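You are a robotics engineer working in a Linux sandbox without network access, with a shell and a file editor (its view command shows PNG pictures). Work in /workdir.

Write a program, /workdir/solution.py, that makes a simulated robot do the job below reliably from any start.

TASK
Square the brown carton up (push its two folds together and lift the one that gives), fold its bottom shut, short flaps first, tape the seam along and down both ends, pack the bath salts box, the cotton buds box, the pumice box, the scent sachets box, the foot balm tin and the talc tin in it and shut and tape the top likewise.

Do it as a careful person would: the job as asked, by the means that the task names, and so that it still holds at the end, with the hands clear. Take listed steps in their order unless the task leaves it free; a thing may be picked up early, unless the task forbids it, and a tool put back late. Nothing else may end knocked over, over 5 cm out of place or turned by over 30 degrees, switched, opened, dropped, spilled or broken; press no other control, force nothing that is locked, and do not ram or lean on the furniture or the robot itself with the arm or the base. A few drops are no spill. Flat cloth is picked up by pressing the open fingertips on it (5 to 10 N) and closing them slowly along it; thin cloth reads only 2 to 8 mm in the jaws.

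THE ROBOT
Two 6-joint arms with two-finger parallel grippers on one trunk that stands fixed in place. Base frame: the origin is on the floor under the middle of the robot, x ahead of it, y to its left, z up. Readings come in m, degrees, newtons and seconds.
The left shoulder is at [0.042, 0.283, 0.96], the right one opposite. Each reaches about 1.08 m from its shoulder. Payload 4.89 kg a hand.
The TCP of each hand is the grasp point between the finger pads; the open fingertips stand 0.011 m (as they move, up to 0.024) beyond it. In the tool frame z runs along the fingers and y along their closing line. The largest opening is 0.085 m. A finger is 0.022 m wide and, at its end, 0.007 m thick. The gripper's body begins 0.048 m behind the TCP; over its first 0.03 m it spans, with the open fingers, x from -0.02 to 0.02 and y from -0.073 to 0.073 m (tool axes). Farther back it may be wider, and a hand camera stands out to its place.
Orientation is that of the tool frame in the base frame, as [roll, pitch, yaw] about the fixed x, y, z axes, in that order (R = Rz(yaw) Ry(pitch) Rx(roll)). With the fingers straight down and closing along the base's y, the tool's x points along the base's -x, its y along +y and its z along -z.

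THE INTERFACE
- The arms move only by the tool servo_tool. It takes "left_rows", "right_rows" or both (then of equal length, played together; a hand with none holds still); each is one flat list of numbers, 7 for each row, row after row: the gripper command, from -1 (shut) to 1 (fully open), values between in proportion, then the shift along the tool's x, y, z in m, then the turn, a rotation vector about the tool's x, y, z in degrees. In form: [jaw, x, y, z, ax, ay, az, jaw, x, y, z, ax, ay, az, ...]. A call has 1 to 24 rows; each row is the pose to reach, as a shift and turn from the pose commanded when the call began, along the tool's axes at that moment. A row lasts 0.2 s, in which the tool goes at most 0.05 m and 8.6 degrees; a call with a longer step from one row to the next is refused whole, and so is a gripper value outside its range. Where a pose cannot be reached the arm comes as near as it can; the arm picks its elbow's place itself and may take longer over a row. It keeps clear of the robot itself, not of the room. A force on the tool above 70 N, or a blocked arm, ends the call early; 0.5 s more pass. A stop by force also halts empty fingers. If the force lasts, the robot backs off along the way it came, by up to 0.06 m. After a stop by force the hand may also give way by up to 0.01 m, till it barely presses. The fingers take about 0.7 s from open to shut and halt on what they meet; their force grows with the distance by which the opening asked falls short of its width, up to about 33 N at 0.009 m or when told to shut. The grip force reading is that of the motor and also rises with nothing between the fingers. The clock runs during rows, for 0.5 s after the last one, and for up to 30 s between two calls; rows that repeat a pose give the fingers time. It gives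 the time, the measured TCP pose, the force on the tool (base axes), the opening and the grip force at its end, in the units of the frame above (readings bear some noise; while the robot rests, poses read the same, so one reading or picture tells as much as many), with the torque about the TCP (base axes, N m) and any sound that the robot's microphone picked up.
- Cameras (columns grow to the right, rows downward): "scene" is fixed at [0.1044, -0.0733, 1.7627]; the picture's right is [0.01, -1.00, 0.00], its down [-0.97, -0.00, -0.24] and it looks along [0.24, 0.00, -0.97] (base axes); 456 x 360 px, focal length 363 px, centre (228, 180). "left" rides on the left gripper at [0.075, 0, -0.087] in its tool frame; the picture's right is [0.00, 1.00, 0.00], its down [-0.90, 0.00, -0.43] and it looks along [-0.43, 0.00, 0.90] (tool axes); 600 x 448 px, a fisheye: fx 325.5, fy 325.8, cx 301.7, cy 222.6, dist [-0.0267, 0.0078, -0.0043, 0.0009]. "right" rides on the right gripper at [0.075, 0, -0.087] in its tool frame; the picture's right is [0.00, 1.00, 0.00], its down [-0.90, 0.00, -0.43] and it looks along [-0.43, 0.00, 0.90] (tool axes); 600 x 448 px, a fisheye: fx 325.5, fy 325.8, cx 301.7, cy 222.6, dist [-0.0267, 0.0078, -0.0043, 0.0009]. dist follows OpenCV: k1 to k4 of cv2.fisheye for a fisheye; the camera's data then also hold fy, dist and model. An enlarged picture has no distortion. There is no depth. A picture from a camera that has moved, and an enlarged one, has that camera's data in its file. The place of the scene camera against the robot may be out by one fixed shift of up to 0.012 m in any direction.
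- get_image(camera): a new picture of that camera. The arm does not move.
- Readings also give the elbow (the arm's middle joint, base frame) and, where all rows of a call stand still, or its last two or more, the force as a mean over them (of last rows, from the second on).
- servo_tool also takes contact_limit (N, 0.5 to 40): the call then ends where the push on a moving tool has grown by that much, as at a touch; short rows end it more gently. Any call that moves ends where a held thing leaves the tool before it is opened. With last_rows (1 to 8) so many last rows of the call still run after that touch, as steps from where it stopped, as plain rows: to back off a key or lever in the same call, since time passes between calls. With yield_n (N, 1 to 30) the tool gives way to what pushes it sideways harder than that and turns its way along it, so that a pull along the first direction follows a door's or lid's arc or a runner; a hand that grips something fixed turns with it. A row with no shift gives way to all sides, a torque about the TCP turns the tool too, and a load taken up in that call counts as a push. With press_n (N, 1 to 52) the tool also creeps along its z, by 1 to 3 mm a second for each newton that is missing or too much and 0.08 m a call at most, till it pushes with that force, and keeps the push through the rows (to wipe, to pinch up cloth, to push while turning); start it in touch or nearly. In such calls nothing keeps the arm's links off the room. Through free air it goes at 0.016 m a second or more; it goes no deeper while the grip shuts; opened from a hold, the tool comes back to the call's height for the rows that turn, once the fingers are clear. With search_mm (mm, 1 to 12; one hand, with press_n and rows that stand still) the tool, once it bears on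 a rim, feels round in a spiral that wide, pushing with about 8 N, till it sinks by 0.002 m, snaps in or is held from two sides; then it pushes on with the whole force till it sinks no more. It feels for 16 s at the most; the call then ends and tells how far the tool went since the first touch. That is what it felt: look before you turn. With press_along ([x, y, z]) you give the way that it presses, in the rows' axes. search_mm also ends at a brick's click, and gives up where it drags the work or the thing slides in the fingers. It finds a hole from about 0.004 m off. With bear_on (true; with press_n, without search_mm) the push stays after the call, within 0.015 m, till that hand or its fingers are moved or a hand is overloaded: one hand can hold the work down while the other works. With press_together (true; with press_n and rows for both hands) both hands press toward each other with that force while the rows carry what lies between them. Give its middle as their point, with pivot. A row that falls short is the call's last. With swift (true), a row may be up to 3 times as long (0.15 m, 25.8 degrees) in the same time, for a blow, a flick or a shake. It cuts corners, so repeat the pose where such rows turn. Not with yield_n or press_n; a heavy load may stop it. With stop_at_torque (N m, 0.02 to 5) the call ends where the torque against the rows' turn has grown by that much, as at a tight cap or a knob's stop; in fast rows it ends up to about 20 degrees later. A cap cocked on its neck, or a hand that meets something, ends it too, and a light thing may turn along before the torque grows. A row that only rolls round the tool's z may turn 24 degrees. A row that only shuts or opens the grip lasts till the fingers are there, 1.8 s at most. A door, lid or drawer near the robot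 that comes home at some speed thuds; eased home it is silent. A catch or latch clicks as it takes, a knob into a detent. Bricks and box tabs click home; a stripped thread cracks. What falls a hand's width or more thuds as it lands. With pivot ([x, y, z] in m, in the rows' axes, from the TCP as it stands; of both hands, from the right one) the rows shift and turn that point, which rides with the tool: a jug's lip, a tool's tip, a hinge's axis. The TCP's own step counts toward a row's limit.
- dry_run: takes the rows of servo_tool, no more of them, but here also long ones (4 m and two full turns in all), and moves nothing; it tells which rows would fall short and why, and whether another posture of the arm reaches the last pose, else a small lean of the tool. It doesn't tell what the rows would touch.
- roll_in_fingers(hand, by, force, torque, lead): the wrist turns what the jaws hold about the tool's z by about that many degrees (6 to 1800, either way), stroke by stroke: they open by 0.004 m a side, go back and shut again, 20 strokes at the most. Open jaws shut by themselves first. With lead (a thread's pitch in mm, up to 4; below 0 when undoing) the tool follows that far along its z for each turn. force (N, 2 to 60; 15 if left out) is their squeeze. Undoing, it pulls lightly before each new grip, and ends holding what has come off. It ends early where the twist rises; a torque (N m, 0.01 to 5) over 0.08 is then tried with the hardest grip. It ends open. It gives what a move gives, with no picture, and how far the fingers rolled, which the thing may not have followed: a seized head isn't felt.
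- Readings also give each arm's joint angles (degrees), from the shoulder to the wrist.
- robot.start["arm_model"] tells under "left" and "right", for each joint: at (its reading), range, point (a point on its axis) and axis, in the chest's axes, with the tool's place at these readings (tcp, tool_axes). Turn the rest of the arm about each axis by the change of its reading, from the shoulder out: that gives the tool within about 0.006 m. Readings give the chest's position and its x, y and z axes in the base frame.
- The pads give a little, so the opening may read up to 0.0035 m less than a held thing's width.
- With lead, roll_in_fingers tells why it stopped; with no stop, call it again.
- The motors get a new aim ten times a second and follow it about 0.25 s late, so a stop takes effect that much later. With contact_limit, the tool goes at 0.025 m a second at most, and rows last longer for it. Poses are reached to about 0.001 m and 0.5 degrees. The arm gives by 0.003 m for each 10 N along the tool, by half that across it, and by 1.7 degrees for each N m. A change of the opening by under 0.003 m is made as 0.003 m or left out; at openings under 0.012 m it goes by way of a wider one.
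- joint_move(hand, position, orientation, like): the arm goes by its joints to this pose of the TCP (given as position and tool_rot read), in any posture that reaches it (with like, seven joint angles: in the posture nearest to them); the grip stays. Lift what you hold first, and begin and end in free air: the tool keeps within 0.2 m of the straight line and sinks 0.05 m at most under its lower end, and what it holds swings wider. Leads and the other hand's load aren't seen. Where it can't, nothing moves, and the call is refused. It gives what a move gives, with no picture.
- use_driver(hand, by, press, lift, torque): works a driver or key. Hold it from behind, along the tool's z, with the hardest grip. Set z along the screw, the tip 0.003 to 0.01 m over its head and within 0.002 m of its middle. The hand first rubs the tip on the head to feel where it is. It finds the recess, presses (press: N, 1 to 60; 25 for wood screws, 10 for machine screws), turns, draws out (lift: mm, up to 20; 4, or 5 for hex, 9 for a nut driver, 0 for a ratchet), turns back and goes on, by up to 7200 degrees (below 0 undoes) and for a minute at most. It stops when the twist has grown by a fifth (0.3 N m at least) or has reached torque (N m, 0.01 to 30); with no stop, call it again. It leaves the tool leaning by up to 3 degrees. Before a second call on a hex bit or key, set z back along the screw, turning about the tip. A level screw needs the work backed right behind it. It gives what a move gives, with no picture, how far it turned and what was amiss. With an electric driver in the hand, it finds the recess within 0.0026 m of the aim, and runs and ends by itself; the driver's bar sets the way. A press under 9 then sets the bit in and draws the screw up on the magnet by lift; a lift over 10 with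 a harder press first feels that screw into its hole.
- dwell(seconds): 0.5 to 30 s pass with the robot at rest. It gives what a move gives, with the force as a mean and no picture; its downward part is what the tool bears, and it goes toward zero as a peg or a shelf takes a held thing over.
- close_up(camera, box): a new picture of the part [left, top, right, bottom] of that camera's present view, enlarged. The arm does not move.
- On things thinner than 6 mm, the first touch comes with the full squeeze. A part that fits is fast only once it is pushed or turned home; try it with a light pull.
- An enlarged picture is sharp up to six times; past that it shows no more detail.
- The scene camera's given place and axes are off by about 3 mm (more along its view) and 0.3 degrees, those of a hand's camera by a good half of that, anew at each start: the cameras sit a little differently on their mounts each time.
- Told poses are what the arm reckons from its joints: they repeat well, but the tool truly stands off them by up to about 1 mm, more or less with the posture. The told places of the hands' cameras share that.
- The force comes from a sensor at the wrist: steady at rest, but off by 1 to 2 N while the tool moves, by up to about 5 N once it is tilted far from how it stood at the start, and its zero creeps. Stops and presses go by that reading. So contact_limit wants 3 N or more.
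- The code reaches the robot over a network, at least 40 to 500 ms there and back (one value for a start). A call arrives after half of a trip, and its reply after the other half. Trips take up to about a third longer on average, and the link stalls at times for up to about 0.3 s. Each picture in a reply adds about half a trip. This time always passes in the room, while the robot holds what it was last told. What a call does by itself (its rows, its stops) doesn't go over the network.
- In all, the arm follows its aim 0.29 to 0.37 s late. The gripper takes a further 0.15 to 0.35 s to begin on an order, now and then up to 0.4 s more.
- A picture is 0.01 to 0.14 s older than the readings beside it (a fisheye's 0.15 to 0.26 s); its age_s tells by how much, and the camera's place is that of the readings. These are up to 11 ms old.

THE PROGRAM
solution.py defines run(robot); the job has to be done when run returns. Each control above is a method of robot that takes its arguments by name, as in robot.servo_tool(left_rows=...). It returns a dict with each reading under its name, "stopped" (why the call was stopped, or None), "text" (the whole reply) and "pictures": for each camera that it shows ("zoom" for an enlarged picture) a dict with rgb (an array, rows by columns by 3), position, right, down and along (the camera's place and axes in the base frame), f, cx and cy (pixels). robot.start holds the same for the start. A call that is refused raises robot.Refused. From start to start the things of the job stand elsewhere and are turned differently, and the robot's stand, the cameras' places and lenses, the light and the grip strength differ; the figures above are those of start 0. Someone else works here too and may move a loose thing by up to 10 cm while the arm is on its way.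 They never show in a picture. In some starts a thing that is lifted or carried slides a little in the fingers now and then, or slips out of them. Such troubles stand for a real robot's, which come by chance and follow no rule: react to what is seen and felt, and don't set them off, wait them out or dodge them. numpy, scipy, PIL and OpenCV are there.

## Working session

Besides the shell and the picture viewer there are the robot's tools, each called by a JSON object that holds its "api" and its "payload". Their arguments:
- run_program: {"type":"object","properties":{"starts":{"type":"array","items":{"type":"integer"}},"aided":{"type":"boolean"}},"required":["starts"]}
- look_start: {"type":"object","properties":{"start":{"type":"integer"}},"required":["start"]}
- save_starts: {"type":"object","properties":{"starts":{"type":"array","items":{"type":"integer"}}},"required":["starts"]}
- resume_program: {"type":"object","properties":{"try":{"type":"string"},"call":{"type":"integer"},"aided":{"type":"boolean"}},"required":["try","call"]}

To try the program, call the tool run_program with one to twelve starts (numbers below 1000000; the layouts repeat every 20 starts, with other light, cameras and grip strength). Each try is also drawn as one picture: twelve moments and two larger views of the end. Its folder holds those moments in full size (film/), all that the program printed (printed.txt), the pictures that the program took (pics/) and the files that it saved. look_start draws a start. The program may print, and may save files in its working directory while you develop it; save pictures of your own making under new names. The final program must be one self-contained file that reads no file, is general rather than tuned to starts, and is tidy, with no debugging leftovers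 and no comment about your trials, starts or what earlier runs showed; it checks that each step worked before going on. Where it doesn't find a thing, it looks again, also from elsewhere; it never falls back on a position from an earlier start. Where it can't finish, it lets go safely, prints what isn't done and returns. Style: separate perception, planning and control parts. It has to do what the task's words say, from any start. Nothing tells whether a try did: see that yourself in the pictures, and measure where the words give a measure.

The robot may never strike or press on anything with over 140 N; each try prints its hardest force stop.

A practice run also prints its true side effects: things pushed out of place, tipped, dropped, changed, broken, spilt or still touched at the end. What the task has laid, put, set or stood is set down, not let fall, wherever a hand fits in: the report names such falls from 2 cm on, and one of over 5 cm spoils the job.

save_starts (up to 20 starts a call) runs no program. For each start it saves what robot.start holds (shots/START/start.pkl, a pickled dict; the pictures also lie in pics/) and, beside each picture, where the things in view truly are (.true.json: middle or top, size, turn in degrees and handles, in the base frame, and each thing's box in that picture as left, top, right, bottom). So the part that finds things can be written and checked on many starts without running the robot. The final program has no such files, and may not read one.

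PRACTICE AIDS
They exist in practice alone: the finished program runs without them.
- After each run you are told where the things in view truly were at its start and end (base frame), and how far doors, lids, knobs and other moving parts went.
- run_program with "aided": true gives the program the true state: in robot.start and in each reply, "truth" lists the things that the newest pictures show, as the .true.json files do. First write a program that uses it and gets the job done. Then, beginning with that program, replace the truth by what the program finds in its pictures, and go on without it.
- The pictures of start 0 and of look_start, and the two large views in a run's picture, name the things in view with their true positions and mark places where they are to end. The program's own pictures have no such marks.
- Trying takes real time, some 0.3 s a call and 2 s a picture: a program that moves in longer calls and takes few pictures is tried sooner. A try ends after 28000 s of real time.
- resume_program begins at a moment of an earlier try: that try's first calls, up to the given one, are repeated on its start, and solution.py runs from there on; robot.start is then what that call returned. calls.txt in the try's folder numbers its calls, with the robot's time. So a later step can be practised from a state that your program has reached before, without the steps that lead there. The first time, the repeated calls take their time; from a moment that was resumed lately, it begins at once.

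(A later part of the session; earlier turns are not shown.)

```bash
cd /workdir && cat src/s6_plan.py src/s7_rig.py
```

```text
# ======================================================================================
# Planning: choosing among options, places and routes
# ======================================================================================

PLENTY, ENOUGH = 0.025, 0.008      # clearances


class Setback(Exception):
    """Something did not go as planned."""


class OutOfReach(Setback):
    """An arm could not take a pose."""


def samples(option):
    """The keys of each hand at up to three rows of each phase."""
    state, rows = {}, []
    for phase in option.phases:
        chosen = np.linspace(-1, len(phase) - 1, 4)[1:].round().clip(0)
        for index, row in enumerate(phase):
            state = {**state, **row}
            rows += [state] * (index in chosen)
    return {hand: [row[hand] for row in rows] for hand in option.bends}


def clearance(frames, options, boxes, own=None):
    """The least clearance of options (columns) that are carried out in some frames (rows).

    own is the box of the thing worked on, in those frames; the arms must keep off it, the hands not.
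    """
    keys, load = [samples(option) for option in options], options[0].load
    room, joints, openings = np.full(len(frames) * len(options), PLENTY), {}, {}
    for hand in options[0].bends:
        tools = np.asarray(frames)[:, None, None] @ np.array([[key.tool for key in each[hand]] for each in keys])
        angles = inverse(hand, tools, np.array([[option.bends[hand]] for option in options])).reshape(len(room), -1, 6)
        leap = np.nan_to_num(np.abs(np.diff(angles, axis=1))).max((1, 2), initial=0)
        swing = np.nan_to_num(np.abs(angles[..., 4])).min(-1)
        room = np.minimum.reduce([room, joint_room(angles).min(-1), 0.002 * (swing - LEAST_SWING), 0.002 * (140 - leap)])
        joints[hand] = angles
        openings[hand] = np.tile([[key.opening for key in each[hand]] for each in keys], (len(frames), 1))
    frames = np.repeat(frames, len(options), 0)
    for row in range(angles.shape[1]):
        alive = np.flatnonzero(room > 0)
        for part in (alive[first:first + 500] for first in range(0, len(alive), 500)):
            arms = [Arm(hand, joints[hand][part, row], openings[hand][part, row], load if hand == "left" else None) for hand in joints]
            gaps = [arms[0].gap(arms[1])] if len(arms) > 1 else []
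            for arm in arms:
                gaps += [arm.own_room(), level_room(arm.body), box_gap(arm.balls[:, 17:], boxes)]
                gaps += [box_gap(arm.links[:, 17:], [Box(frames[part] @ own.frame, own.half)])] if own else []
            room[part] = np.minimum.reduce([room[part]] + gaps)
    return room.reshape(-1, len(options))


def choose(frame, options, boxes, own=None):
    """The first option with ample clearance, or else that with the most, and its clearance."""
    room = np.concatenate([clearance([frame], list(alike), boxes, own)[0] for _, alike in groupby(options, lambda o: set(o.bends))])
    best = np.argmax(np.minimum(room, 2 * ENOUGH))
    return options[best], room[best]


# A step is a list of parts, each a list of options, in a frame that lies at offset from the carton's middle.
Step = namedtuple("Step", "offset parts boxes")
MOUTH = pose(HALF_HEIGHT * Z)


def solid(offset):
    """The carton with its flaps up, in the frame of a step."""
    return Box(np.linalg.inv(offset), np.array([HALF_LENGTH, HALF_WIDTH, HALF_HEIGHT + 0.03]))


def step_room(cartons, step):
    frames = np.array([carton.frame() @ step.offset for carton in cartons])
    room = np.minimum(box_gap(np.array([surface(carton.faces()) for carton in cartons]), step.boxes), PLENTY)
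    for options in step.parts:
        alive = np.flatnonzero(room > 0)
        if len(alive):
            room[alive] = np.minimum(room[alive], clearance(frames[alive], options, step.boxes, solid(step.offset)).max(-1))
    return room


def spots(carton, board, boxes):
    """The carton at those places on the board where it stands clear of other things."""
    found = []
    for frame in around(board, np.arange(-0.09, 0.061, 0.03), np.arange(-0.12, 0.161, 0.04), range(-140, -59, 10)):
        spot = carton._replace(x=frame[0, 3], y=frame[1, 3], yaw=yaw_of(frame))
        balls = surface(spot.faces())
        foot = apply(np.linalg.inv(board), balls[balls[:, 2] < BOARD_Z + 0.01, :3])
        if (np.abs(foot[:, :2]) < BOARD_HALF).all() and box_gap(balls, boxes) > 0.015:
            found.append(spot)
    return found


def plan_carry(start, end, steps, board, boxes, least=0.0):
    """Where and how to carry the carton, so that it lies as end does and the coming steps have room.

    The first step must get more clearance than least. Gives the place and the option, or None.
    """
    places = spots(end, board, boxes)
    score = np.array([-0.004 * distance - 0.00002 * angle for distance, angle in (apart(start.frame(), place.frame()) for place in places)])
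    room = np.full(len(places), PLENTY)
    for index, step in enumerate(steps):
        alive = np.flatnonzero(room > 0)
        if len(alive):
            room[alive] = np.minimum(room[alive], step_room([places[i] for i in alive], step))
        score += 0.7 ** index * (np.maximum(room, 0) + np.clip(room, 0, ENOUGH) + ENOUGH * (room > 0))
        score[(room <= least) & (index == 0)] = -np.inf
    best, plan, walls = -np.inf, None, carried(np.linalg.inv(start.frame()), surface(start.faces()))
    for index in np.argsort(-score)[:40]:
        if score[index] <= best:
            break
        way = np.array([carrying(start, places[index], share) for share in (0.25, 0.5, 0.75)])
        if box_gap(carried(way, walls), boxes).min() > 0.004:
            styles, room = plan_clasp(start, places[index], boxes)
            worth = score[index] + 4 * min(room - 1.5 * ENOUGH, 0)
            if room > 0 and worth > best:
                best, plan = worth, (places[index], styles)
    return plan


def plan_clasp(start, end, boxes):
    styles = {}
    for hand in HANDS:
        option, room = choose(pose(), carry_options(start, end, hand), boxes)
        styles.update(option.style)
        if room <= 0:
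            return styles, room
    return styles, clearance([pose()], [carry_option(start, end, styles)], boxes)[0, 0]


def plan_drag(flat, option, board, boxes):
    """The shift, in the flat carton's frame, that gives the hands room to square it."""
    shifts = grid((0.09, 0.06), 0.01).reshape(-1, 3)
    frames, balls = flat @ pose(shifts, np.tile(np.eye(3), (len(shifts), 1, 1))), surface(FLAT_FACES)
    over = (np.abs(apply(np.linalg.inv(board) @ frames, balls[:, :3])[..., :2]) - BOARD_HALF).max((1, 2))
    room = np.minimum(clearance(frames, [option], boxes)[:, 0], box_gap(carried(frames, balls), boxes))
    worth = np.minimum(room, ENOUGH + 0.004) - 0.02 * np.linalg.norm(shifts, axis=-1) - 0.2 * np.maximum(over, 0)
    return shifts[np.argmax(worth)]


def plan_gun_grip(gun, boxes):
    """The gun's frame in a hand that takes it as upright as the arm's reach allows."""
    grips = [gun_in_hand(lean) for lean in (0, 12, 24)]
    return grips[np.argmax([min(choose(gun, gun_options(grip), boxes)[1], ENOUGH) for grip in grips])]


def plan_packing(name, good, carton, level, boxes):
    """The options for picking a good and for placing it, with one grip, and their clearance."""
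    ways, plans = list(product(range(0, 360, 20 if GOODS[name].round else 180), (0.02, 0.014, 0.009))), []
    for hand in HANDS:
        places = place_options(name, hand, level)
        for place, place_room in zip(places, clearance([carton.frame()], places, boxes, solid(pose()))[0]):
            picks = [pick_option(hand, place.style, *way) for way in ways]
            for pick, (_, spare), room in zip(picks, ways, clearance([good], picks, boxes + [carton.box()])[0]):
                effort = span(first_joints(pick, good)[hand], first_joints(place, carton.frame())[hand]) + 3 * pick.style.tool[2, 2]
                room = min(room, place_room, spare / 2)
                plans.append((room - 0.001 * np.nan_to_num(effort), pick, place, room))
    return max(plans, key=lambda plan: plan[0])[1:]


def first_joints(option, frame):
    return {hand: inverse(hand, frame @ key.tool, option.bends[hand]) for hand, key in option.phases[0][0].items()}


# ---- Viewpoints

CAMERA_IN_HAND = np.array([0.075, 0, -0.087])
CLEAR_SIGHT = turned(Y, -11)       # along its z the hand's camera looks past the fingers
SWEEP = np.array([0.012, 0.012, 0.010, 0.006, 0.005, 0.003])      # how far a degree of each joint moves the arm


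def span(first, second):
    return np.linalg.norm((first - second) * SWEEP, axis=-1)


def viewpoint(hand, joints, target, facing, distance, used, boxes, other):
    """Joint angles near the given ones from which a hand sees a face at target, and not along used directions."""
    views = [(-back, turned(Z, heading)[:3, :3] @ side)
             for heading, lean in product(range(0, 360, 30), (15, 30, 45))
             for back in [leaning(X * cos(heading) + Y * sin(heading), lean)[0]] for side in (X, Y, -X, -Y)]
    sight, side = np.moveaxis(views, 1, 0)
    side = unit(side - sight * (side * sight).sum(-1, keepdims=True))
    tools = pose(target - distance * sight, np.stack([side, np.cross(sight, side), sight], -1)) @ CLEAR_SIGHT.T @ pose(-CAMERA_IN_HAND)
    angles, sight = np.concatenate([inverse(hand, tools, bend) for bend in (1, -1)]), np.tile(sight, (2, 1))
    arm = Arm(hand, angles, MOST_OPEN)
    room = np.minimum.reduce([arm.own_room(), box_gap(arm.balls, boxes), arm.gap(other)])
    likeness = np.max(sight @ np.reshape(list(used) + [0 * Z], (-1, 3)).T, -1)
    cost = np.nan_to_num(span(angles, joints)) + 100 * np.maximum(PLENTY - room, 0)
    cost += 10 * np.maximum(likeness - cos(50), 0) + 10 * np.maximum(sight @ facing + cos(55), 0)
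    cost[np.nan_to_num(np.abs(angles[:, 4])) < 2 * LEAST_SWING] = np.inf
    return angles[np.argmin(cost)], sight[np.argmin(cost)]


# ---- Routes

class Router:
    """Finds a free way between two postures of both arms, each given as 2 x 6 joint angles.

    With on_edge, the left hand stays near level, as the gun in it must.
    """

    def __init__(self, start, goal, openings, loads, on_edge, boxes):
        self.ends, self.boxes = np.array([start, goal]), boxes
        self.openings, self.loads, self.on_edge = openings, loads, on_edge
        self.at_ends, self.wanted = self.gaps(self.ends), PLENTY

    def gaps(self, postures):
        arms = [Arm(hand, postures[:, i], self.openings[hand], self.loads[hand]) for i, hand in enumerate(HANDS)]
        gaps = [gap for arm in arms for gap in (arm.own_room(), box_gap(arm.balls, self.boxes), level_room(arm.balls))]
        if self.on_edge:
            gaps[0] = np.minimum(gaps[0], PLENTY + 0.3 * (cos(GUN_TIP - 8) - np.abs(arms[0].tools[:, 2, 2])))
        return np.column_stack(gaps + [arms[0].gap(arms[1])])

    def free(self, postures):
        """Near the ends, hardly more clearance is asked for than there is at the ends themselves."""
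        away = span(postures[:, None], self.ends)
        away = np.concatenate([np.repeat(away, 3, -1), away.max(-1, keepdims=True)], -1)
        return (self.gaps(postures) > np.minimum(self.wanted, (self.at_ends - 0.003 + 5 * self.wanted * away).min(1))).all(-1)

    @staticmethod
    def line(first, second, step=0.02):
        return np.linspace(first, second, int(span(first, second).max() / step) + 2)[1:]

    def advance(self, first, second):
        """The farthest free posture on the line toward second, and whether that is second itself."""
        line = self.line(first, second)
        count = np.argmin(np.append(self.free(line), False))
        return (second, True) if count == len(line) else (line[count - 2] if count > 1 else first, False)

    def route(self):
        """Grow a tree of ways from either end till they meet; then cut the corners."""
        random, trees = np.random.default_rng(0), [[[end]] for end in self.ends]
        spread = np.array([1, 1, 1, 2, 2, 2]) * (span(*self.ends) > 0)[:, None]
        target = self.ends[0]
        for attempt in range(1500):
            self.wanted, chains = np.interp(attempt, (100, 600), (PLENTY, ENOUGH)), []
            for tree in trees if attempt % 2 == 0 else trees[::-1]:
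                chain = min(tree, key=lambda known: span(known[-1], target).sum())
                target, met = self.advance(chain[-1], target)
                chains.append(chain + [target])
                tree.append(chains[-1])
            if met:
                first, second = chains[::1 - 2 * (attempt % 2)]
                return self.shortened(first + second[::-1], random)
            target = self.ends[0] + random.random() * (self.ends[1] - self.ends[0])
            target = np.clip(target + random.normal(size=(2, 6)) * spread * random.uniform(3, 35), JOINT_LOW, JOINT_HIGH)
        raise Setback("there is no free way for the arms")

    def shortened(self, corners, random):
        path = np.concatenate([corners[:1]] + [self.line(*pair) for pair in zip(corners, corners[1:])])
        for _ in range(40 * (len(corners) > 5)):
            first, last = np.sort(random.integers(-len(path) // 4, len(path) * 5 // 4, 2).clip(0, len(path) - 1))
            line = self.line(path[first], path[last])
            if len(line) < last - first and self.free(line).all():
                path = np.concatenate([path[:first + 1], line, path[last + 1:]])
        return path


# ======================================================================================
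# Control: the robot
# ======================================================================================

ROW_SHIFT, ROW_TURN, ROWS_A_CALL = 0.04, 8.0, 24
PARKED = np.array([-15.0, -12, 95, 83, 90, -15])       # joint angles: high up, beside the work


class Rig:
    """The robot's controls in terms of keys, with its latest readings."""

    def __init__(self, robot):
        self.robot, self.reading = robot, robot.start
        self.loads, self.on_edge = dict.fromkeys(HANDS), False
        self.aim = {hand: Key(self.tool(hand), self.opening(hand)) for hand in HANDS}

    def tool(self, hand):
        return pose(self.reading[hand + "_position"], Rotation.from_euler("xyz", self.reading[hand + "_tool_rot"], degrees=True).as_matrix())

    def joints(self, hand):
        return np.delete(self.reading[hand + "_joint angles"], 2)

    def force(self, hand):
        return np.array(self.reading[hand + "_ft_force"])

    def opening(self, hand):
        return min(self.reading[hand + "_opening"], MOST_OPEN)

    def holds(self, hand):
        return self.reading[hand + "_grasp_force"] > 6 and self.opening(hand) > 0.012

    def arm(self, hand):
        return Arm(hand, self.joints(hand)[None], self.opening(hand))

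    def settle(self, *hands):
        """Take the poses as read for the commanded ones."""
        for hand in hands:
            self.aim[hand] = Key(self.tool(hand), self.aim[hand].opening)

    def send(self, rows, **limits):
        """One call. Gives why it ended early, if so."""
        numbers = {hand + "_rows": [float(value) for row in rows for value in (
            2 * row[hand].opening / MOST_OPEN - 1, *np.concatenate(difference(self.aim[hand].tool, row[hand].tool)))] for hand in rows[0]}
        self.reading = self.robot.servo_tool(**numbers, **limits)
        self.aim.update(rows[-1])
        stop = self.reading["stopped"] or ("out of reach" if "hand out of reach" in self.reading["text"] else None)
        if stop:
            self.settle(*HANDS)
        return stop

    def paced(self, rows, step, rest):
        """Fill in rows so that none is longer than step, and add some at rest."""
        state = {hand: self.aim[hand] for hand in HANDS if any(hand in row for row in rows)}
        filled = []
        for row in rows:
            row = {**state, **row}
            count = max(max(np.divide(apart(state[hand].tool, row[hand].tool), (step, ROW_TURN))) for hand in row)
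            filled += [{hand: Key(blend(state[hand].tool, row[hand].tool, share), row[hand].opening) for hand in row}
                       for share in np.linspace(0, 1, int(count) + 2)[1:]]
            state = row
        return filled + [state] * rest

    def play(self, rows, step=ROW_SHIFT, rest=0, touch=None):
        """Go through rows. With touch, end where the hands meet that force, and tell if they did."""
        limits = {"contact_limit": touch} if touch else {}
        waiting = self.paced(rows, step, rest)
        while waiting:
            sent, waiting = waiting[:ROWS_A_CALL], waiting[ROWS_A_CALL:]
            stop = self.send(sent, **limits)
            if not stop:
                continue
            lost = re.search(r"row (\d+) \((\w+) hand\): the held thing left", stop)
            if lost and self.loads[lost[2]] is None:        # a hand that only pressed on something left it
                waiting = self.paced(sent[int(lost[1]) - 1:] + waiting, step, 0)
            elif touch and "changed" in stop:
                return True
            else:
                raise (OutOfReach if stop == "out of reach" else Setback)(stop)
        return False

    def grip(self, hand, opening):
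        self.play([{hand: moved(self.aim[hand], opening=opening)}], rest=3)

    def bear(self, hand, force):
        """Press down with a hand and leave it pressing; force is as the wrist reads it."""
        along = (self.aim[hand].tool[:3, :3].T @ -Z).tolist()
        self.send([{hand: self.aim[hand]}] * 12, press_n=float(force), press_along=along, bear_on=True)
        self.settle(hand)

    def back_off(self, hand, shift):
        """Take a hand out of touch; empty fingers open a little as they go."""
        self.settle(hand)
        opening = min(self.aim[hand].opening + 0.005 * (self.loads[hand] is None), MOST_OPEN)
        self.play([{hand: moved(self.aim[hand], opening=opening)}] * 2 + [{hand: moved(self.aim[hand], shift, opening)}], step=0.02, rest=2)
        self.settle(hand)

    def travel(self, goals, boxes, openings=None):
        """Go through free air to joint angles; a hand that holds something keeps its grip."""
        openings = {hand: key.opening if self.loads[hand] is not None else (openings or {}).get(hand, key.opening)
                    for hand, key in self.aim.items()}
        widths = {hand: max(openings[hand], self.opening(hand)) for hand in HANDS}
        for _ in range(5):
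            start = np.array([self.joints(hand) for hand in HANDS])
            goal = np.array([goals.get(hand, self.joints(hand)) for hand in HANDS])
            path = Router(start, goal, widths, self.loads, self.on_edge, boxes).route()
            if self.follow(path, {hand: openings[hand] for hand in goals}):
                return self.settle(*goals)
        raise Setback("the arms do not follow their route")

    def follow(self, path, openings):
        """Run along a path of postures; tell whether the joints kept to it."""
        tools = {hand: forward(hand, path[:, HANDS.index(hand)])[0] for hand in openings}
        marks = [0]
        for index in range(1, len(path)):
            beyond = min(index + 1, len(path) - 1)
            lengths = [np.divide(apart(way[marks[-1]], way[beyond]), (ROW_SHIFT, ROW_TURN)).max() for way in tools.values()]
            if index == beyond or max(lengths + [span(path[marks[-1]], path[beyond]).max() / 0.08]) > 1:
                marks.append(index)
        for first in range(1, len(marks), ROWS_A_CALL - 4):
            part = marks[first:first + ROWS_A_CALL - 4]
            rows = [{hand: Key(tools[hand][index], openings[hand]) for hand in tools} for index in part]
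            try:
                self.play(rows, step=1.2 * ROW_SHIFT, rest=2 * (part[-1] == marks[-1]))
            except OutOfReach:
                return False
            if span(path[part[-1]], [self.joints(hand) for hand in HANDS]).max() > 0.06:
                return False
        return True

    def view(self, camera, board):
        picture = self.robot.get_image(camera=camera)["pictures"][camera]
        return View(picture, np.concatenate([self.arm(hand).balls[0] for hand in HANDS]), board)

    def gauge_gun(self, in_hand):
        """The reading of where the gun sits in the left hand."""
        gun, view = self.tool("left") @ in_hand, self.view("left", None)
        corner = np.maximum(view.project(apply(gun, [GUN_MARK]))[0] - (80, 60), 0)
        close = self.robot.close_up(camera="left", box=np.int32([*corner, *corner + (160, 120)]).tolist())["pictures"]["zoom"]
        return roller_gauge(view, View(close, np.zeros((0, 4))), gun)


class Roller:
    """Guides the roller of the held gun by feel. Places are given as along, height and slope in a stroke's frame."""

    def __init__(self, rig, frame, in_hand):
        self.rig, self.frame, self.in_hand = rig, frame, in_hand
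        self.offset = 0 * Z     # how far the faces lie from where they were thought to be
        self.free = None        # what the wrist reads just off the face

    def go(self, places, push=0 * Z, rest=0, touch=15):
        rows = within(self.frame @ pose(self.offset), [rolling(self.in_hand, *place, push) for place in places])
        if self.rig.play(rows, 0.01, rest, touch):
            raise Setback("the roller catches")
        if self.rig.opening("left") > HANDLE_WIDTH + 0.003:
            raise Setback("the gun turns in the fingers")

    def land(self, place, push):
        """Come up to a face, not quite in touch."""
        self.offset = self.offset - 0.006 * unit(push)
        self.go([place], rest=3)
        self.free, self.offset = self.rig.force("left"), self.offset + 0.003 * unit(push)

    def press(self, places, push):
        """Roll along a face, setting the push right at each place."""
        way, force = unit(push), np.linalg.norm(push)
        for place in places:
            for _ in range(8):
                self.go([place], push, rest=3)
                missing = force - (self.free - self.rig.force("left")) @ self.frame[:3, :3] @ way
                pried = self.rig.opening("left") > HANDLE_WIDTH + 0.0007
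                if -2 < missing < 1.2 + pried:
                    break
                self.offset = self.offset + way * np.clip(missing * way @ gun_give(place[2]) @ way, -0.003, 0.003)
            else:
                raise Setback("the roller does not meet the carton")
```

```bash
cd /workdir && sed -n 1,290p src/s8_job.py
```

```text
# ======================================================================================
# Control: looking
# ======================================================================================

CARTON = "carton"
SURE = 0.6      # support from which a thing counts as found
MOVED = 0.014   # shift from which it counts as moved


class Scene:
    """What is known of the things, and the looking that keeps it up to date."""

    def __init__(self, rig):
        self.rig, self.board, self.carton = rig, None, None
        self.doubts = []        # the states in which the carton was before moves whose outcome is not yet seen
        self.frames = {}        # of the rigid things that lie on the board
        self.camera_error = 0 * Z       # of the scene camera's place

    def boxes(self, *without):
        if self.board is None:
            return [Box(pose((0.8, 0, BOARD_Z)), np.array([0.6, 1.0, 0.28]))]
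        boxes = [rigid_box(name, frame) for name, frame in self.frames.items() if name not in without]
        if self.carton and CARTON not in without:
            boxes += [carton.box() for carton in (self.carton, *self.doubts)]
        return behind(self.board) + boxes

    def expect(self, carton):
        self.carton, self.doubts = carton, self.doubts + [self.carton]

    def view(self, camera):
        view = self.rig.view(camera, self.board)
        view.origin -= self.camera_error * (camera == "scene")
        return view

    def look(self, targets, distance, used, facing=None):
        """Pictures of a point for each hand, from directions that are not yet in used."""
        goals = dict.fromkeys(HANDS, PARKED)
        for hand, target in targets.items():
            other = HANDS[hand == "left"]
            goals[hand], sight = viewpoint(hand, self.rig.joints(hand), target, facing[hand] if facing else Z, distance, used,
                                           self.boxes(), Arm(other, goals[other][None], MOST_OPEN))
            used.append(sight)
        self.rig.travel(goals, self.boxes(), dict.fromkeys(targets, MOST_OPEN))
        return [self.view(hand) for hand in targets]

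    def survey(self):
        """Find the board and everything on it."""
        self.rig.play([{hand: moved(key, max(0.0, 1.12 - key.tool[2, 3]) * Z) for hand, key in self.rig.aim.items()}])
        self.rig.travel(dict.fromkeys(HANDS, PARKED), self.boxes())
        overview = self.rig.view("scene", None)
        flat = search_flat([overview], pose((0.6, 0.1, BOARD_Z)), (0.45, 0.65)).thing
        self.board = find_board([overview], flat).thing
        overview.balance(self.board)
        self.frames[FLAT] = flat
        ends, used = {hand: apply(self.board, [0.27 * SIDE[hand] * Y])[0] for hand in HANDS}, []
        views = self.look(ends, 0.42, used) + self.look(ends, 0.42, used)
        self.board = find_rigid(views, BOARD_FACES, DARK, around(self.board, acrosses=(-0.08, -0.04, 0, 0.04, 0.08))).thing
        for name in RIGID:
            found = search(views, self.board, name)
            self.frames[name] = found.thing
            if found.support < SURE:
                self.locate(name)
            if name not in GOODS:
                for view in views:
                    view.hide(apply(self.frames[name], RIGID[name].hull))
        error = flat[:3, 3] - self.frames[FLAT][:3, 3]
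        self.camera_error = error * (np.linalg.norm(error) < 0.025)

    def locate(self, name):
        """Find a rigid thing where it was last seen, or else anywhere on the board."""
        used = []
        for distance in (0.36, 0.45, 0.5):
            target = self.frames[name][:3, 3]
            hand = "left" if apply(np.linalg.inv(self.board), [target])[0, 1] > 0 else "right"
            if name == FLAT:
                views = self.look(dict.fromkeys(HANDS, target), distance + 0.06, used)
            else:
                views = self.look({hand: target}, distance, used) + self.look({hand: target}, distance, used)
            found = max(self.near(name, views), search(views, self.board, name), key=lambda found: found.merit)
            self.frames[name] = giving_fold_ahead(views, found.thing) if name == FLAT else found.thing
            if found.support > SURE:
                return
        raise Setback(f"the {name} is not to be seen")

    def near(self, name, views):
        return find_rigid(views, RIGID[name].faces, RIGID[name].colour, [self.frames[name]] * 2)

    def confirm(self, name, camera):
        """Check that a thing still lies there; a hand that hovers over it refines its place."""
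        found = self.near(name, [self.view(camera)])
        if found.support < SURE or apart(self.frames[name], found.thing)[0] > MOVED:
            return False
        if camera in HANDS:
            self.frames[name] = found.thing
        return True

    def locate_carton(self):
        """Find the opened carton, which is as expected or else still as it was before. Gives the pictures."""
        used = []
        for wide in (False, True, True):
            views = self.look(dict.fromkeys(HANDS, self.carton.frame()[:3, 3]), 0.42 + 0.06 * wide, used)
            found = find_carton(views, self.carton, wide)
            found = max([found._replace(merit=found.merit + 0.3)] + [find_carton(views, carton, wide) for carton in self.doubts],
                        key=lambda found: found.merit)
            if found.support > SURE:
                self.carton, self.doubts = found.thing, []
                return views
        raise Setback("the carton is not to be seen as it should be")

    def confirm_carton(self):
        """Check, with the hands about to touch it, that the carton still stands there."""
        found = find_carton([self.view(camera) for camera in ("scene", *HANDS)], self.carton)
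        if found.support < SURE / 2 or apart(self.carton.frame(), found.thing.frame())[0] > MOVED:
            raise Setback("the carton has moved")

    def taped(self, views):
        """Whether the tape is seen on the seam and on both ends, in some pictures or in new ones."""
        mouth, used = self.carton.mouth(), []
        ends = {hand: -SIDE[hand] * mouth[:3, 0] for hand in HANDS}
        for _ in range(2):
            views = views + self.look({hand: mouth[:3, 3] + 0.07 * end for hand, end in ends.items()}, 0.34, used, ends)
            if min(tape_seen(views, self.carton)) > 0.8:
                return True
        return False


# ======================================================================================
# Control: the job
# ======================================================================================

TRIES = 3
CLASP_FORCE, HOLD_FORCE, WALL_FORCE, TOP_FORCE, DRAG_FORCE = 15.0, 24.0, 5.0, 6.5, 7.0
AJAR = 44       # long flaps that were pressed shut and let go
Held = namedtuple("Held", "name hand home put_back")


class Job:
    def __init__(self, robot):
        self.rig = Rig(robot)
        self.scene = Scene(self.rig)
        self.gun_grip = self.gun_gauge = self.held = None
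        self.packed = []
        self.strayed = {}       # where things belong that slipped out of the fingers

    def run(self):
        scene = self.scene
        steps = [("find the things", self.survey), ("square the carton up", self.square),
                 ("turn its bottom up", lambda: self.turn(180, self.closing_steps())),
                 ("fold the bottom's short flaps", self.fold_short_flaps), ("fold its long flaps", self.fold_long_flaps),
                 ("tape the bottom", self.tape),
                 ("turn the carton upright", lambda: self.turn(0, [self.packing_step()] + self.closing_steps())),
                 *[(f"pack the {name}", lambda name=name: self.pack(name)) for name in GOODS],
                 ("fold the top's short flaps", self.fold_short_flaps), ("fold its long flaps", self.fold_long_flaps),
                 ("tape the top", self.tape)]
        for index, (_, step) in enumerate(steps):
            trouble = self.attempt(step)
            if trouble:
                print(f"Stopped: {trouble}. Not done: " + "; ".join(title for title, _ in steps[index:]) + ".")
                break
        self.attempt(lambda: self.rig.travel(dict.fromkeys(HANDS, PARKED), scene.boxes()))

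    def attempt(self, step):
        """Do a step, getting clear and looking anew after each setback. Gives the last trouble, if it failed."""
        trouble = None
        for _ in range(TRIES):
            try:
                self.empty_hands()
                if trouble and self.scene.carton:
                    self.scene.locate_carton()
                return step()
            except (Setback, self.rig.robot.Refused) as setback:
                trouble = str(setback)
                self.get_clear()
        return trouble

    def get_clear(self):
        """Take the hands off the work: first the one that holds something, while the other may keep the carton down."""
        rig = self.rig
        rig.settle(*HANDS)
        for hand in sorted(HANDS, key=lambda hand: rig.loads[hand] is None):
            tool = rig.tool(hand)
            if tool[2, 3] < BOARD_Z + 0.4:
                with suppress(Setback, rig.robot.Refused):
                    rig.back_off(hand, 0.1 * Z if rig.loads[hand] is not None else 0.05 * (Z - tool[:3, 2]))

    def empty_hands(self):
        """Put back what a hand holds; if it has slipped out, find where it fell."""
        held = self.held
        if held and self.rig.holds(held.hand):
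            held.put_back()
        elif held:
            self.let_go(MOST_OPEN)
            self.scene.frames[held.name] = self.strayed[held.name] = held.home
            self.scene.locate(held.name)

    # ---- Common moves

    def pick_option(self, frame, options, own=None, without=()):
        option, room = choose(frame, options, self.scene.boxes(CARTON, *without), own)
        if room <= 0:
            raise Setback("the arms have no room")
        return option

    def approach(self, option, frame):
        """Travel to an option's first row, with an idle hand out of the way. Gives its phases in the base frame."""
        openings = {hand: key.opening for hand, key in option.phases[0][0].items()}
        self.rig.travel({**dict.fromkeys(HANDS, PARKED), **first_joints(option, frame)}, self.scene.boxes(), openings)
        return [within(frame, phase) for phase in option.phases]

    def forces(self):
        return {hand: self.rig.force(hand) for hand in HANDS}

    def squeeze(self, free):
        """How hard the hands push toward each other, given what they read in free air."""
        inward = unit(self.rig.tool("right")[:3, 3] - self.rig.tool("left")[:3, 3])
        return np.mean([SIDE[hand] * (free[hand] - self.rig.force(hand)) @ inward for hand in HANDS])

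    def take_up(self, name, hand, load, put_back):
        self.held = Held(name, hand, self.strayed.pop(name, self.scene.frames.pop(name)), put_back)
        self.rig.loads[hand], self.rig.on_edge = load, name == GUN

    def let_go(self, opening):
        hand, self.held = self.held.hand, None
        self.rig.loads[hand], self.rig.on_edge = None, False
        self.rig.grip(hand, opening)

    def put_down(self, opening, rise):
        """Lower what is held till it is felt to stand, let go and rise."""
        rig, hand = self.rig, self.held.hand
        rig.play([{hand: moved(rig.aim[hand], -2 * HOVER * Z)}], step=0.002, touch=3.5)
        self.let_go(opening)
        rig.play([{hand: moved(rig.aim[hand], rise * Z)}], step=0.02)

    # ---- What the coming steps need

    def deepest_fold(self):
        """How far the short flaps can be bent in, so that they spring back no more than need be."""
        return 112 if self.packed else 142

    def closing_steps(self):
        boxes = self.scene.boxes(CARTON, *(GOODS if self.scene.carton.bottom[1] else ()))
        return [Step(MOUTH, [[short_flaps_option(0, self.deepest_fold())]], boxes), Step(MOUTH, [LONG_FLAPS_OPTIONS], boxes),
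                Step(MOUTH @ STROKE, taping_parts(self.gun_grip), boxes)]

    def packing_step(self):
        waiting = [name for name in GOODS if name not in self.packed]
        elbow_room = [Box(box.frame, box.half + (0.08, 0.08, 0)) for name in waiting for box in [rigid_box(name, self.scene.frames[name])]]
        stacks = {GOODS[name].place: place_options(name, "right", -HALF_HEIGHT) for name in waiting}
        return Step(pose(), list(stacks.values()), self.scene.boxes(CARTON) + elbow_room)

    def turning_step(self, carton, sense):
        parts = [carry_options(carton, carton._replace(roll=carton.roll + sense), hand) for hand in HANDS]
        return Step(np.linalg.inv(carton.frame()), parts, self.scene.boxes(CARTON))

    def make_way(self, steps):
        """Shift the carton if the first of the coming steps lacks room where it stands."""
        carton, scene = self.scene.carton, self.scene
        room = step_room([carton], steps[0])[0]
        if room < ENOUGH:
            plan = plan_carry(carton, carton, steps, scene.board, scene.boxes(CARTON), max(0.0, room + 0.003))
            if plan:
                self.carry(*plan)

    # ---- The steps

    def survey(self):
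        self.scene.survey()
        self.gun_grip = plan_gun_grip(self.scene.frames[GUN], self.scene.boxes(GUN))

    def square(self):
        rig, scene = self.rig, self.scene
        if scene.carton:
            return
        for _ in range(TRIES):
            scene.locate(FLAT)
            flat = scene.frames[FLAT]
            gives_left = (np.linalg.inv(scene.board) @ flat)[1, 0] > 0
            option = squaring_option(HANDS if gives_left else HANDS[::-1])
            shift = plan_drag(flat, option, scene.board, scene.boxes(FLAT))
            if not shift.any() or choose(flat, [option], scene.boxes(FLAT))[1] >= ENOUGH:
                break
            self.drag(shift)
        else:
            scene.locate(FLAT)
            flat = scene.frames[FLAT]
        _, beside, push, lift, lower, leave = self.approach(self.pick_option(flat, [option], without=[FLAT]), flat)
        if not scene.confirm(FLAT, "scene"):
            raise Setback("the flat carton has moved")
        rig.play([raised(beside[0], 0.015)], step=0.02)
        if rig.play(beside, step=0.004, rest=2, touch=6):
```

```bash
cd /workdir && sed -n 290,545p src/s8_job.py; cat build.py; cat dev/wrap.py
```

```text
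        if rig.play(beside, step=0.004, rest=2, touch=6):
            raise Setback("something is in the way beside the carton")
        free = self.forces()
        rig.play(push, step=0.005, rest=2)
        if self.squeeze(free) < 3:
            raise Setback("the folds are not between the hands")
        rig.play(lift + lower)
        middle = apply(flat, [0.047 * X])[0]
        scene.carton = Carton(*middle[:2], yaw_of(flat) + 180 * gives_left, 22, -90 if gives_left else 90, (0, 0), (0, 0))
        del scene.frames[FLAT]
        rig.play(leave, step=0.012)
        try:
            scene.locate_carton()
        except Setback:
            scene.carton, scene.frames[FLAT] = None, flat
            raise

    def drag(self, shift):
        rig, flat = self.rig, self.scene.frames[FLAT]
        option = self.pick_option(flat, drag_options(shift), without=[FLAT])
        self.approach(option, flat)
        hand, = option.bends
        free, touch = rig.force(hand), within(flat, option.phases[1])[0]
        rig.play([raised(touch, 0.008)], step=0.015)
        if not rig.play([raised(touch, -0.008)], step=0.002, touch=4):
            raise Setback("the flat carton is not felt")
        rig.bear(hand, DRAG_FORCE + free[2])
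        rig.play([{hand: moved(rig.aim[hand], flat[:3, :3] @ shift)}], step=0.006, rest=1)
        self.scene.frames[FLAT] = flat @ pose(shift)
        rig.back_off(hand, 0.04 * Z)

    def turn(self, roll, steps):
        """Roll the carton about its seam, a quarter at a time, toward a place that suits the coming steps."""
        scene = self.scene
        for _ in range(4):
            carton = scene.carton
            missing = (roll - carton.roll) % 360
            if not missing:
                return
            for sense in {90: (90,), 180: (90, -90), 270: (-90,)}[missing]:
                end = carton._replace(roll=carton.roll + sense)
                plan = plan_carry(carton, end, [self.turning_step(end, sense)] if missing == 180 else steps, scene.board, scene.boxes(CARTON))
                if plan:
                    self.carry(*plan)
                    break
            else:
                self.make_way([self.turning_step(carton, sense)])
        raise Setback("there is no room to turn the carton, or it does not stay turned")

    def carry(self, end, styles):
        rig, scene, start = self.rig, self.scene, self.scene.carton
        count = int(max(abs(end.roll - start.roll) / 5, *np.divide(apart(start.frame(), end.frame()), (0.012, 4)))) + 1
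        beside = self.approach(carry_option(start, end, styles), pose())[1]
        scene.confirm_carton()
        rig.play(beside, step=0.02, rest=2)
        free, squeeze = self.forces(), 0.002
        for _ in range(4):
            _, _, hold, carry, lower, leave = carry_option(start, end, styles, squeeze, count).phases
            rig.play(hold, step=0.005, rest=2)
            missing = CLASP_FORCE - self.squeeze(free)
            if abs(missing) < 3:
                break
            squeeze += 0.0002 * missing
        else:
            raise Setback("the carton is not between the hands")
        scene.expect(end)
        rig.play(carry)
        rig.play(lower, step=0.002)
        rig.play(leave[:1], step=0.006)
        rig.play(leave[1:])
        scene.locate_carton()

    def fold_short_flaps(self):
        rig, scene = self.rig, self.scene
        self.make_way(self.closing_steps())
        carton, deepest = scene.carton, self.deepest_fold()
        option = short_flaps_option(-carton.skew if carton.roll % 360 else carton.skew, deepest)
        _, beside, fold, leave = self.approach(self.pick_option(carton.mouth(), [option]), carton.mouth())
        scene.confirm_carton()
        rig.play(beside, step=0.02)
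        if rig.play(fold, touch=30):
            raise Setback("the short flaps jam")
        scene.expect(carton.folded(deepest * SPRING_BACK, 0)._replace(skew=0))
        rig.play(leave)
        scene.locate_carton()
        if not scene.carton.upper()[0]:
            raise Setback("the short flaps stand up again")

    def fold_long_flaps(self):
        rig, scene = self.rig, self.scene
        self.make_way(self.closing_steps()[1:])
        carton = scene.carton
        option = self.pick_option(carton.mouth(), LONG_FLAPS_OPTIONS, solid(MOUTH))
        _, keep, pinch, fold, cross, push, let_go, press, leave = self.approach(option, carton.mouth())
        scene.confirm_carton()
        rig.play(keep, step=0.012)
        rig.play(pinch, rest=4)
        for rows, step, touch in ((fold, 0.01, 30), (cross, 0.02, None), (push, 0.01, 30), (let_go, 0.02, None), (press, 0.01, 35)):
            if rig.play(rows, step, touch=touch):
                raise Setback("the long flaps jam")
        scene.expect(carton.folded(85, AJAR))
        rig.play(leave, step=0.012)
        scene.locate_carton()
        if not scene.carton.upper()[1]:
            raise Setback("the long flaps stand up again")

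    def tape(self):
        scene = self.scene
        if scene.carton.upper()[1] == 90 and scene.taped([]):
            return
        scene.locate(GUN)
        self.gun_grip = plan_gun_grip(scene.frames[GUN], scene.boxes(GUN))
        self.make_way(self.closing_steps()[2:])
        frame = scene.carton.mouth() @ STROKE
        _, holders, braces = taping_parts(self.gun_grip)
        holder, brace = (self.pick_option(frame, options, solid(MOUTH), [GUN]) for options in (holders, braces))
        self.take_gun()
        self.lay_strip(frame, holder, brace)
        self.put_gun_back()
        views = scene.locate_carton()
        if scene.carton.upper()[1] < 90 or not scene.taped(views):
            raise Setback("the tape does not cover the seam and both ends")

    def take_gun(self):
        rig, scene = self.rig, self.scene
        option = self.pick_option(scene.frames[GUN], gun_options(self.gun_grip), without=[GUN])
        self.approach(option, scene.frames[GUN])
        if not scene.confirm(GUN, "left"):
            raise Setback("the gun has moved")
        _, at, tip, lifted = (within(scene.frames[GUN], phase) for phase in option.phases)
        rig.play([raised(at[0], 0.03)], step=0.02)
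        if rig.play(at, step=0.005, touch=8):
            raise Setback("something is in the way at the gun's handle")
        rig.grip("left", 0.0)
        if abs(rig.opening("left") - HANDLE_WIDTH) > 0.003:
            rig.grip("left", 0.055)
            raise Setback("the handle is not in the fingers")
        self.gun_gauge = rig.gauge_gun(self.gun_grip)
        self.take_up(GUN, "left", option.load, self.put_gun_back)
        rig.play(tip)
        rig.play(lifted, step=0.015)

    def gun_as_held(self):
        """The gun's frame in the hand, with any slide since it was taken."""
        slide = self.rig.gauge_gun(self.gun_grip) - self.gun_gauge
        if np.abs(slide).max() > 0.016:
            raise Setback("the gun has slid too far in the fingers")
        return self.gun_grip @ pose(slide)

    def put_gun_back(self):
        rig, home = self.rig, self.held.home
        option, _ = choose(home, gun_options(self.gun_grip), self.scene.boxes())
        _, _, tip, lifted = option.phases
        tip = within(home, [raised(row, 0.003) for row in tip[::-1]])
        self.approach(option._replace(phases=[lifted]), home)
        rig.play(tip[:1], step=0.015)
        rig.play(tip)
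        self.put_down(0.055, 0.07)
        self.scene.frames[GUN] = home

    def hold_down(self, key):
        """Bring the right hand down on the flaps and leave it pressing."""
        free = self.rig.force("right")
        if self.rig.play([{"right": key}], step=0.012, touch=35):
            raise Setback("the flaps do not go down")
        self.rig.bear("right", HOLD_FORCE + free[2])

    def lay_strip(self, frame, holder, brace):
        """One strip, from low on the first end wall over the seam and down the other end wall."""
        rig, scene = self.rig, self.scene
        hold = self.approach(holder, frame)[1][0]["right"]
        scene.confirm_carton()
        self.hold_down(hold)
        roller = Roller(rig, frame, self.gun_as_held())
        roller.land(FIRST_WALL[0], WALL_FORCE * X)
        roller.press(FIRST_WALL, WALL_FORCE * X)
        roller.go(FIRST_CORNER)
        roller.land(EARLY_SEAM[0], -TOP_FORCE * Z)
        scene.expect(scene.carton.folded(90, 90))
        roller.press(EARLY_SEAM, -TOP_FORCE * Z)
        rig.back_off("right", 0.06 * Z)
        ready = moved(brace.style, 0.05 * Z)
        rig.travel({"right": inverse("right", frame @ ready.tool, brace.bends["right"])},
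                   scene.boxes(CARTON) + [scene.carton.box()], {"right": ready.opening})
        self.hold_down(Key(frame @ brace.style.tool, brace.style.opening))
        roller.press(LATE_SEAM, -TOP_FORCE * Z)
        roller.go(SECOND_CORNER[:1], rest=2)
        roller.in_hand, roller.offset = self.gun_as_held(), roller.offset * X
        roller.go(SECOND_CORNER)
        roller.land(SECOND_WALL[0], -WALL_FORCE * X)
        roller.press(SECOND_WALL, -WALL_FORCE * X)
        roller.go(TEARING, touch=None)
        rig.back_off("right", 0.05 * Z)

    def pack(self, name):
        rig, scene, good = self.rig, self.scene, GOODS[name]
        self.make_way([self.packing_step()])
        under = [GOODS[other].size[2] for other in self.packed if abs(GOODS[other].place - good.place) < 0.02]
        place = self.take_good(name, 2 * CARD - scene.carton.height() + sum(under))
        hand, = place.bends
        ready, low, over, _ = (moved(row[hand], opening=rig.aim[hand].opening) for [row] in self.approach(place, scene.carton.frame()))
        scene.confirm_carton()
        for shift in np.outer((0, 0.007, -0.007), scene.carton.frame()[:3, 0]):
            rig.play([{hand: moved(ready, shift + (rig.aim[hand].tool - ready.tool)[2, 3] * Z)}], step=0.005)
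            rig.play([{hand: moved(low, shift)}], step=0.005, touch=5)
            short = (rig.aim[hand].tool - low.tool)[2, 3]
            if short < 0.005:
                break
            rig.back_off(hand, HOVER * Z)
        else:
            raise Setback(f"the {name} does not go down into the carton")
        rig.play([{hand: moved(over, shift * good.round + 3 * short * Z)}], step=0.003, touch=5)
        if not rig.holds(hand):
            raise Setback(f"the {name} has slipped out of the fingers")
        self.put_down(good.size[1] + 0.008, (ready.tool - low.tool)[2, 3])
        self.packed.append(name)

    def take_good(self, name, level):
        """Pick a good up; gives the option for placing it on a level of the carton."""
        rig, scene, (_, width, height) = self.rig, self.scene, GOODS[name].size
        for _ in range(TRIES):
            pick, place, room = plan_packing(name, scene.frames[name], scene.carton, level, scene.boxes(CARTON, name))
            if room <= 0:
                raise Setback(f"there is no room to take the {name}")
            hand, = pick.bends
            self.approach(pick, scene.frames[name])
            if scene.confirm(name, hand):
                break
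            scene.locate(name)
        else:
            raise Setback(f"the {name} does not stay in its place")
        home = scene.frames[name]
        ready, [at], _ = (within(home, phase) for phase in pick.phases)
        rig.play(ready + [raised(at, height)], step=0.02)
        if rig.play([at], step=0.005, touch=6):
            raise Setback(f"something is in the way at the {name}")
        rig.grip(hand, width - 0.004)
        if not rig.holds(hand):
            rig.grip(hand, at[hand].opening)
            raise Setback(f"the {name} is not in the fingers")

        def put_back():
            self.approach(pick, home)
            rig.play([{hand: moved(at[hand], HOVER * Z, rig.aim[hand].opening)}], step=0.015)
            self.put_down(at[hand].opening, 0.07)
            scene.frames[name] = home

        self.take_up(name, hand, carried(np.linalg.inv(pick.style.tool), good_balls(name)), put_back)
        rig.play([{hand: moved(rig.aim[hand], 0.07 * Z)}], step=0.015)
        return place


def run(robot):
    Job(robot).run()
#!/usr/bin/env python3
"""build.py final | build.py [from=RUN:STEP,RUN:STEP] [last=N] [halt=0/1] [extra=file]"""
import sys,glob,base64,pickle,py_compile
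src=''.join(open(f).read() for f in sorted(glob.glob('src/s[1-8]_*.py')))
if sys.argv[1:]!=['final']:
    a=dict(x.split('=') for x in sys.argv[1:]); states=[(0,0,None)]
    for f in a['from'].split(',') if 'from' in a else []:
        run,first=f.split(':'); d,=glob.glob('runs/%03d_*'%int(run)) if '_' not in run else ['runs/'+run]
        raw=open(f'{d}/state{first}.pkl','rb').read(); call=pickle.loads(raw)[-1]
        t=[float(l.split()[1]) for l in open(d+'/calls.txt') if l.split()[0]==str(call)][0]
        states.append((t,int(first),base64.b64encode(raw).decode())); print('resume',d,'call',call)
    src+='\nLAST, HALT, STATES = %s, %s, %r\n'%(a.get('last',99),a.get('halt',0),states)+open('dev/wrap.py').read()
    if 'extra' in a: src+=open(a['extra']).read()
open('solution.py','w').write(src); py_compile.compile('solution.py')


# ---- development wrapper
import pickle, base64, sys, time, traceback, json
np.set_printoptions(precision=1, suppress=True, linewidth=200)
_log = open("log.txt", "w")
_job = None
def log(*a):
    _log.write("%d %.0f " % (Spy.calls, Spy.time) + " ".join(str(x) for x in a) + "\n"); _log.flush()
def mm(v): return np.round(np.asarray(v) * 1e3, 1)
class Spy:
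    calls, time, truth, last = 0, 0, {}, None
    def __init__(s, robot): s.robot, s.start, s.Refused = robot, robot.start, robot.Refused
    def __getattr__(s, name):
        def call(**kw):
            r = getattr(s.robot, name)(**kw); Spy.calls += 1; Spy.time = r.get("time_s", Spy.time); Spy.last = r
            for t in r.get("truth") or []: Spy.truth[t["name"]] = dict(t, call=Spy.calls)
            for l in r["text"].split("\n"):
                if not l.startswith(("left_", "right_", "time_s", "chest", "left joints", "right joints", "stops so far", "taken", "hardest press", "heard: rip")) or "snap" in l: log("  MSG", l[:230])
            return r
        return call
def caller():
    return "/".join(f.name for f in traceback.extract_stack()[:-2] if f.name not in ("_run_module_as_main", "_run_code", "run", "attempt", "<lambda>", "<module>", "_attempt", "_w", "<genexpr>"))[-45:]
_play = Rig.play
def play(self, rows, step=ROW_SHIFT, rest=0, touch=None):
    try: return _play(self, rows, step, rest, touch)
    finally:
        c = caller()
        if "follow" not in c:
            log(c, *["%s z%.0f e%.1f F%s T%s o%.1f g%.0f" % (h[0], self.tool(h)[2, 3] * 1e3, apart(self.tool(h), self.aim[h].tool)[0] * 1e3, self.force(h), np.round(np.array(self.reading[h + "_wrist_torque"]) * 10, 1), self.opening(h) * 1e3, self.reading[h + "_grasp_force"]) for h in HANDS if any(h in r for r in rows)])
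Rig.play = play
_follow = Rig.follow
def follow(self, path, openings):
    ok = _follow(self, path, openings)
    cross = [h for i, h in enumerate(HANDS) if path[:, i, 4].min() * path[:, i, 4].max() < 0]
    if not ok: log("  joints", np.array([self.joints(h) for h in HANDS]).ravel())
    if cross or not ok: log("  route", "ok" if ok else "OFF", "crossing", cross, np.array([self.joints(h) for h in HANDS]).ravel() - path[-1].ravel())
    return ok
Rig.follow = follow
_view = Rig.view
def view(self, camera, board):
    v = _view(self, camera, board); sc = _job.scene
    pickle.dump(dict(picture=Spy.last["pictures"][camera], balls=np.concatenate([self.arm(h).balls[0] for h in HANDS]), board=board, truth=Spy.last.get("truth"), who=caller(),
                     carton=tuple(sc.carton) if sc.carton else None, frames=dict(sc.frames), packed=list(_job.packed)), open("v%04d.pkl" % Spy.calls, "wb"))
    return v
Rig.view = view
def true_carton():
    T = {k: v for k, v in Spy.truth.items() if v["call"] >= Spy.calls - 1}; g = lambda n: np.array(T["brown carton" + n]["centre"]) if "brown carton" + n in T else None
    s = ""
    for a, b in ((" left wall", " right wall"), ("", " back wall")):
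        if g(a) is not None and g(b) is not None: d = g(a) - g(b); s += " c%s dir %.1f" % (mm((g(a) + g(b)) / 2), np.degrees(np.arctan2(d[1], d[0])))
    return s + " " + " ".join("%s=%.0f" % ("".join({"back": "k", "bottom": "B"}.get(w, w[0]) for w in k.split()[2:]), v["now"]) for k, v in sorted(T.items()) if "now" in v and k.startswith("brown"))
def described(name, frame):
    t = Spy.truth.get("red tape gun" if name == GUN else name)
    s = "%s %s %.1f" % (name, mm(frame[:2, 3]), yaw_of(frame))
    return s + (" err %s %.1f" % (mm(frame[:2, 3] - t["centre"][:2]), (yaw_of(frame) - t["yaw"] + 90) % 180 - 90) if t else "")
def spy_on(name, say):
    inner = globals()[name]
    def _w(*a, **k):
        t0 = time.process_time(); r = inner(*a, **k); s = say(r, *a)
        if s: log(name, s, "(%.1fs)" % (time.process_time() - t0))
        return r
    globals()[name] = _w
spy_on("find_carton", lambda r, v, c, *a: "sup %.2f merit %.2f %s yaw %.1f skew %.1f roll %d %s %s moved %s | %s" % (r.support, r.merit, mm(r.thing[:2]), r.thing.yaw, r.thing.skew, c.roll, np.int32(c.top), np.int32(c.bottom), mm(np.subtract(r.thing[:2], c[:2])), true_carton()))
spy_on("search", lambda r, v, b, n: "sup %.2f %s" % (r.support, described(n, r.thing)))
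spy_on("plan_carry", lambda r, *a: "None" if not r else "%s %.0f roll %d %s" % (mm(r[0][:2]), r[0].yaw, r[0].roll, np.int32(list(r[1].values())).tolist()))
spy_on("plan_packing", lambda r, n, *a: "%s %s room %.0f lean %.0f" % (n, list(r[0].bends), r[2] * 1e3, np.degrees(np.arcsin(-r[0].style.tool[0, 2]))))
def _gg(r, view, close, gun):
    t = Spy.truth.get("red tape gun"); s = ""
    if t:
        c, h = apply(np.linalg.inv(gun), [t["centre"], t["handles"][0]]); s = "true du %.1f dw %.1f" % (c[0] * 1e3, 1e3 * (c[2] + (c[2] - h[2]) * 1.5))
    pickle.dump(dict(picture=Spy.last["pictures"]["zoom"], gun=gun, truth=t), open("z%04d.pkl" % Spy.calls, "wb"))
    return "%s %s" % (mm(r - (_job.gun_gauge if _job.held else r)), s)
spy_on("roller_gauge", _gg)
spy_on("tape_seen", lambda r, *a: str(np.round(r, 2).tolist()))
_near = Scene.near
def near(self, name, views):
    r = _near(self, name, views); log("near sup %.2f" % r.support, described(name, r.thing)); return r
Scene.near = near
_clear = Job.get_clear
def get_clear(self):
    log("SETBACK", traceback.format_exc().splitlines()[-1], [f.name for f in traceback.extract_tb(sys.exc_info()[2])][1:])
    if HALT: raise SystemExit
    _clear(self)
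Job.get_clear = get_clear
_attempt = Job.attempt
def attempt(self, step, n=[-1]):
    n[0] += 1; sc = self.scene
    _, FIRST, STATE = min(STATES, key=lambda s: abs(s[0] - self.rig.robot.start["time_s"]))
    if n[0] < FIRST: return None
    if n[0] == FIRST and STATE:
        sc.board, sc.frames, c, _, g, self.packed, Spy.calls = pickle.loads(base64.b64decode(STATE))
        sc.camera_error = g[1] * np.ones(3) * (np.ndim(g[1]) > 0)
        sc.carton = Carton(*c) if c else None
        self.gun_grip = g[0]
        if sc.carton: sc.locate_carton()
    if self.gun_grip is not None: pickle.dump((sc.board, sc.frames, tuple(sc.carton) if sc.carton else None, None, (self.gun_grip, sc.camera_error), self.packed, Spy.calls), open("state%d.pkl" % n[0], "wb"))
    log("=== STEP", n[0])
    if n[0] > LAST: raise SystemExit
    return _attempt(self, step)
Job.attempt = attempt
def run(robot):
    global _job
    _job = Job(Spy(robot))
    try: _job.run()
    except SystemExit: log("halted")
    except Exception: log(traceback.format_exc()); raise
```

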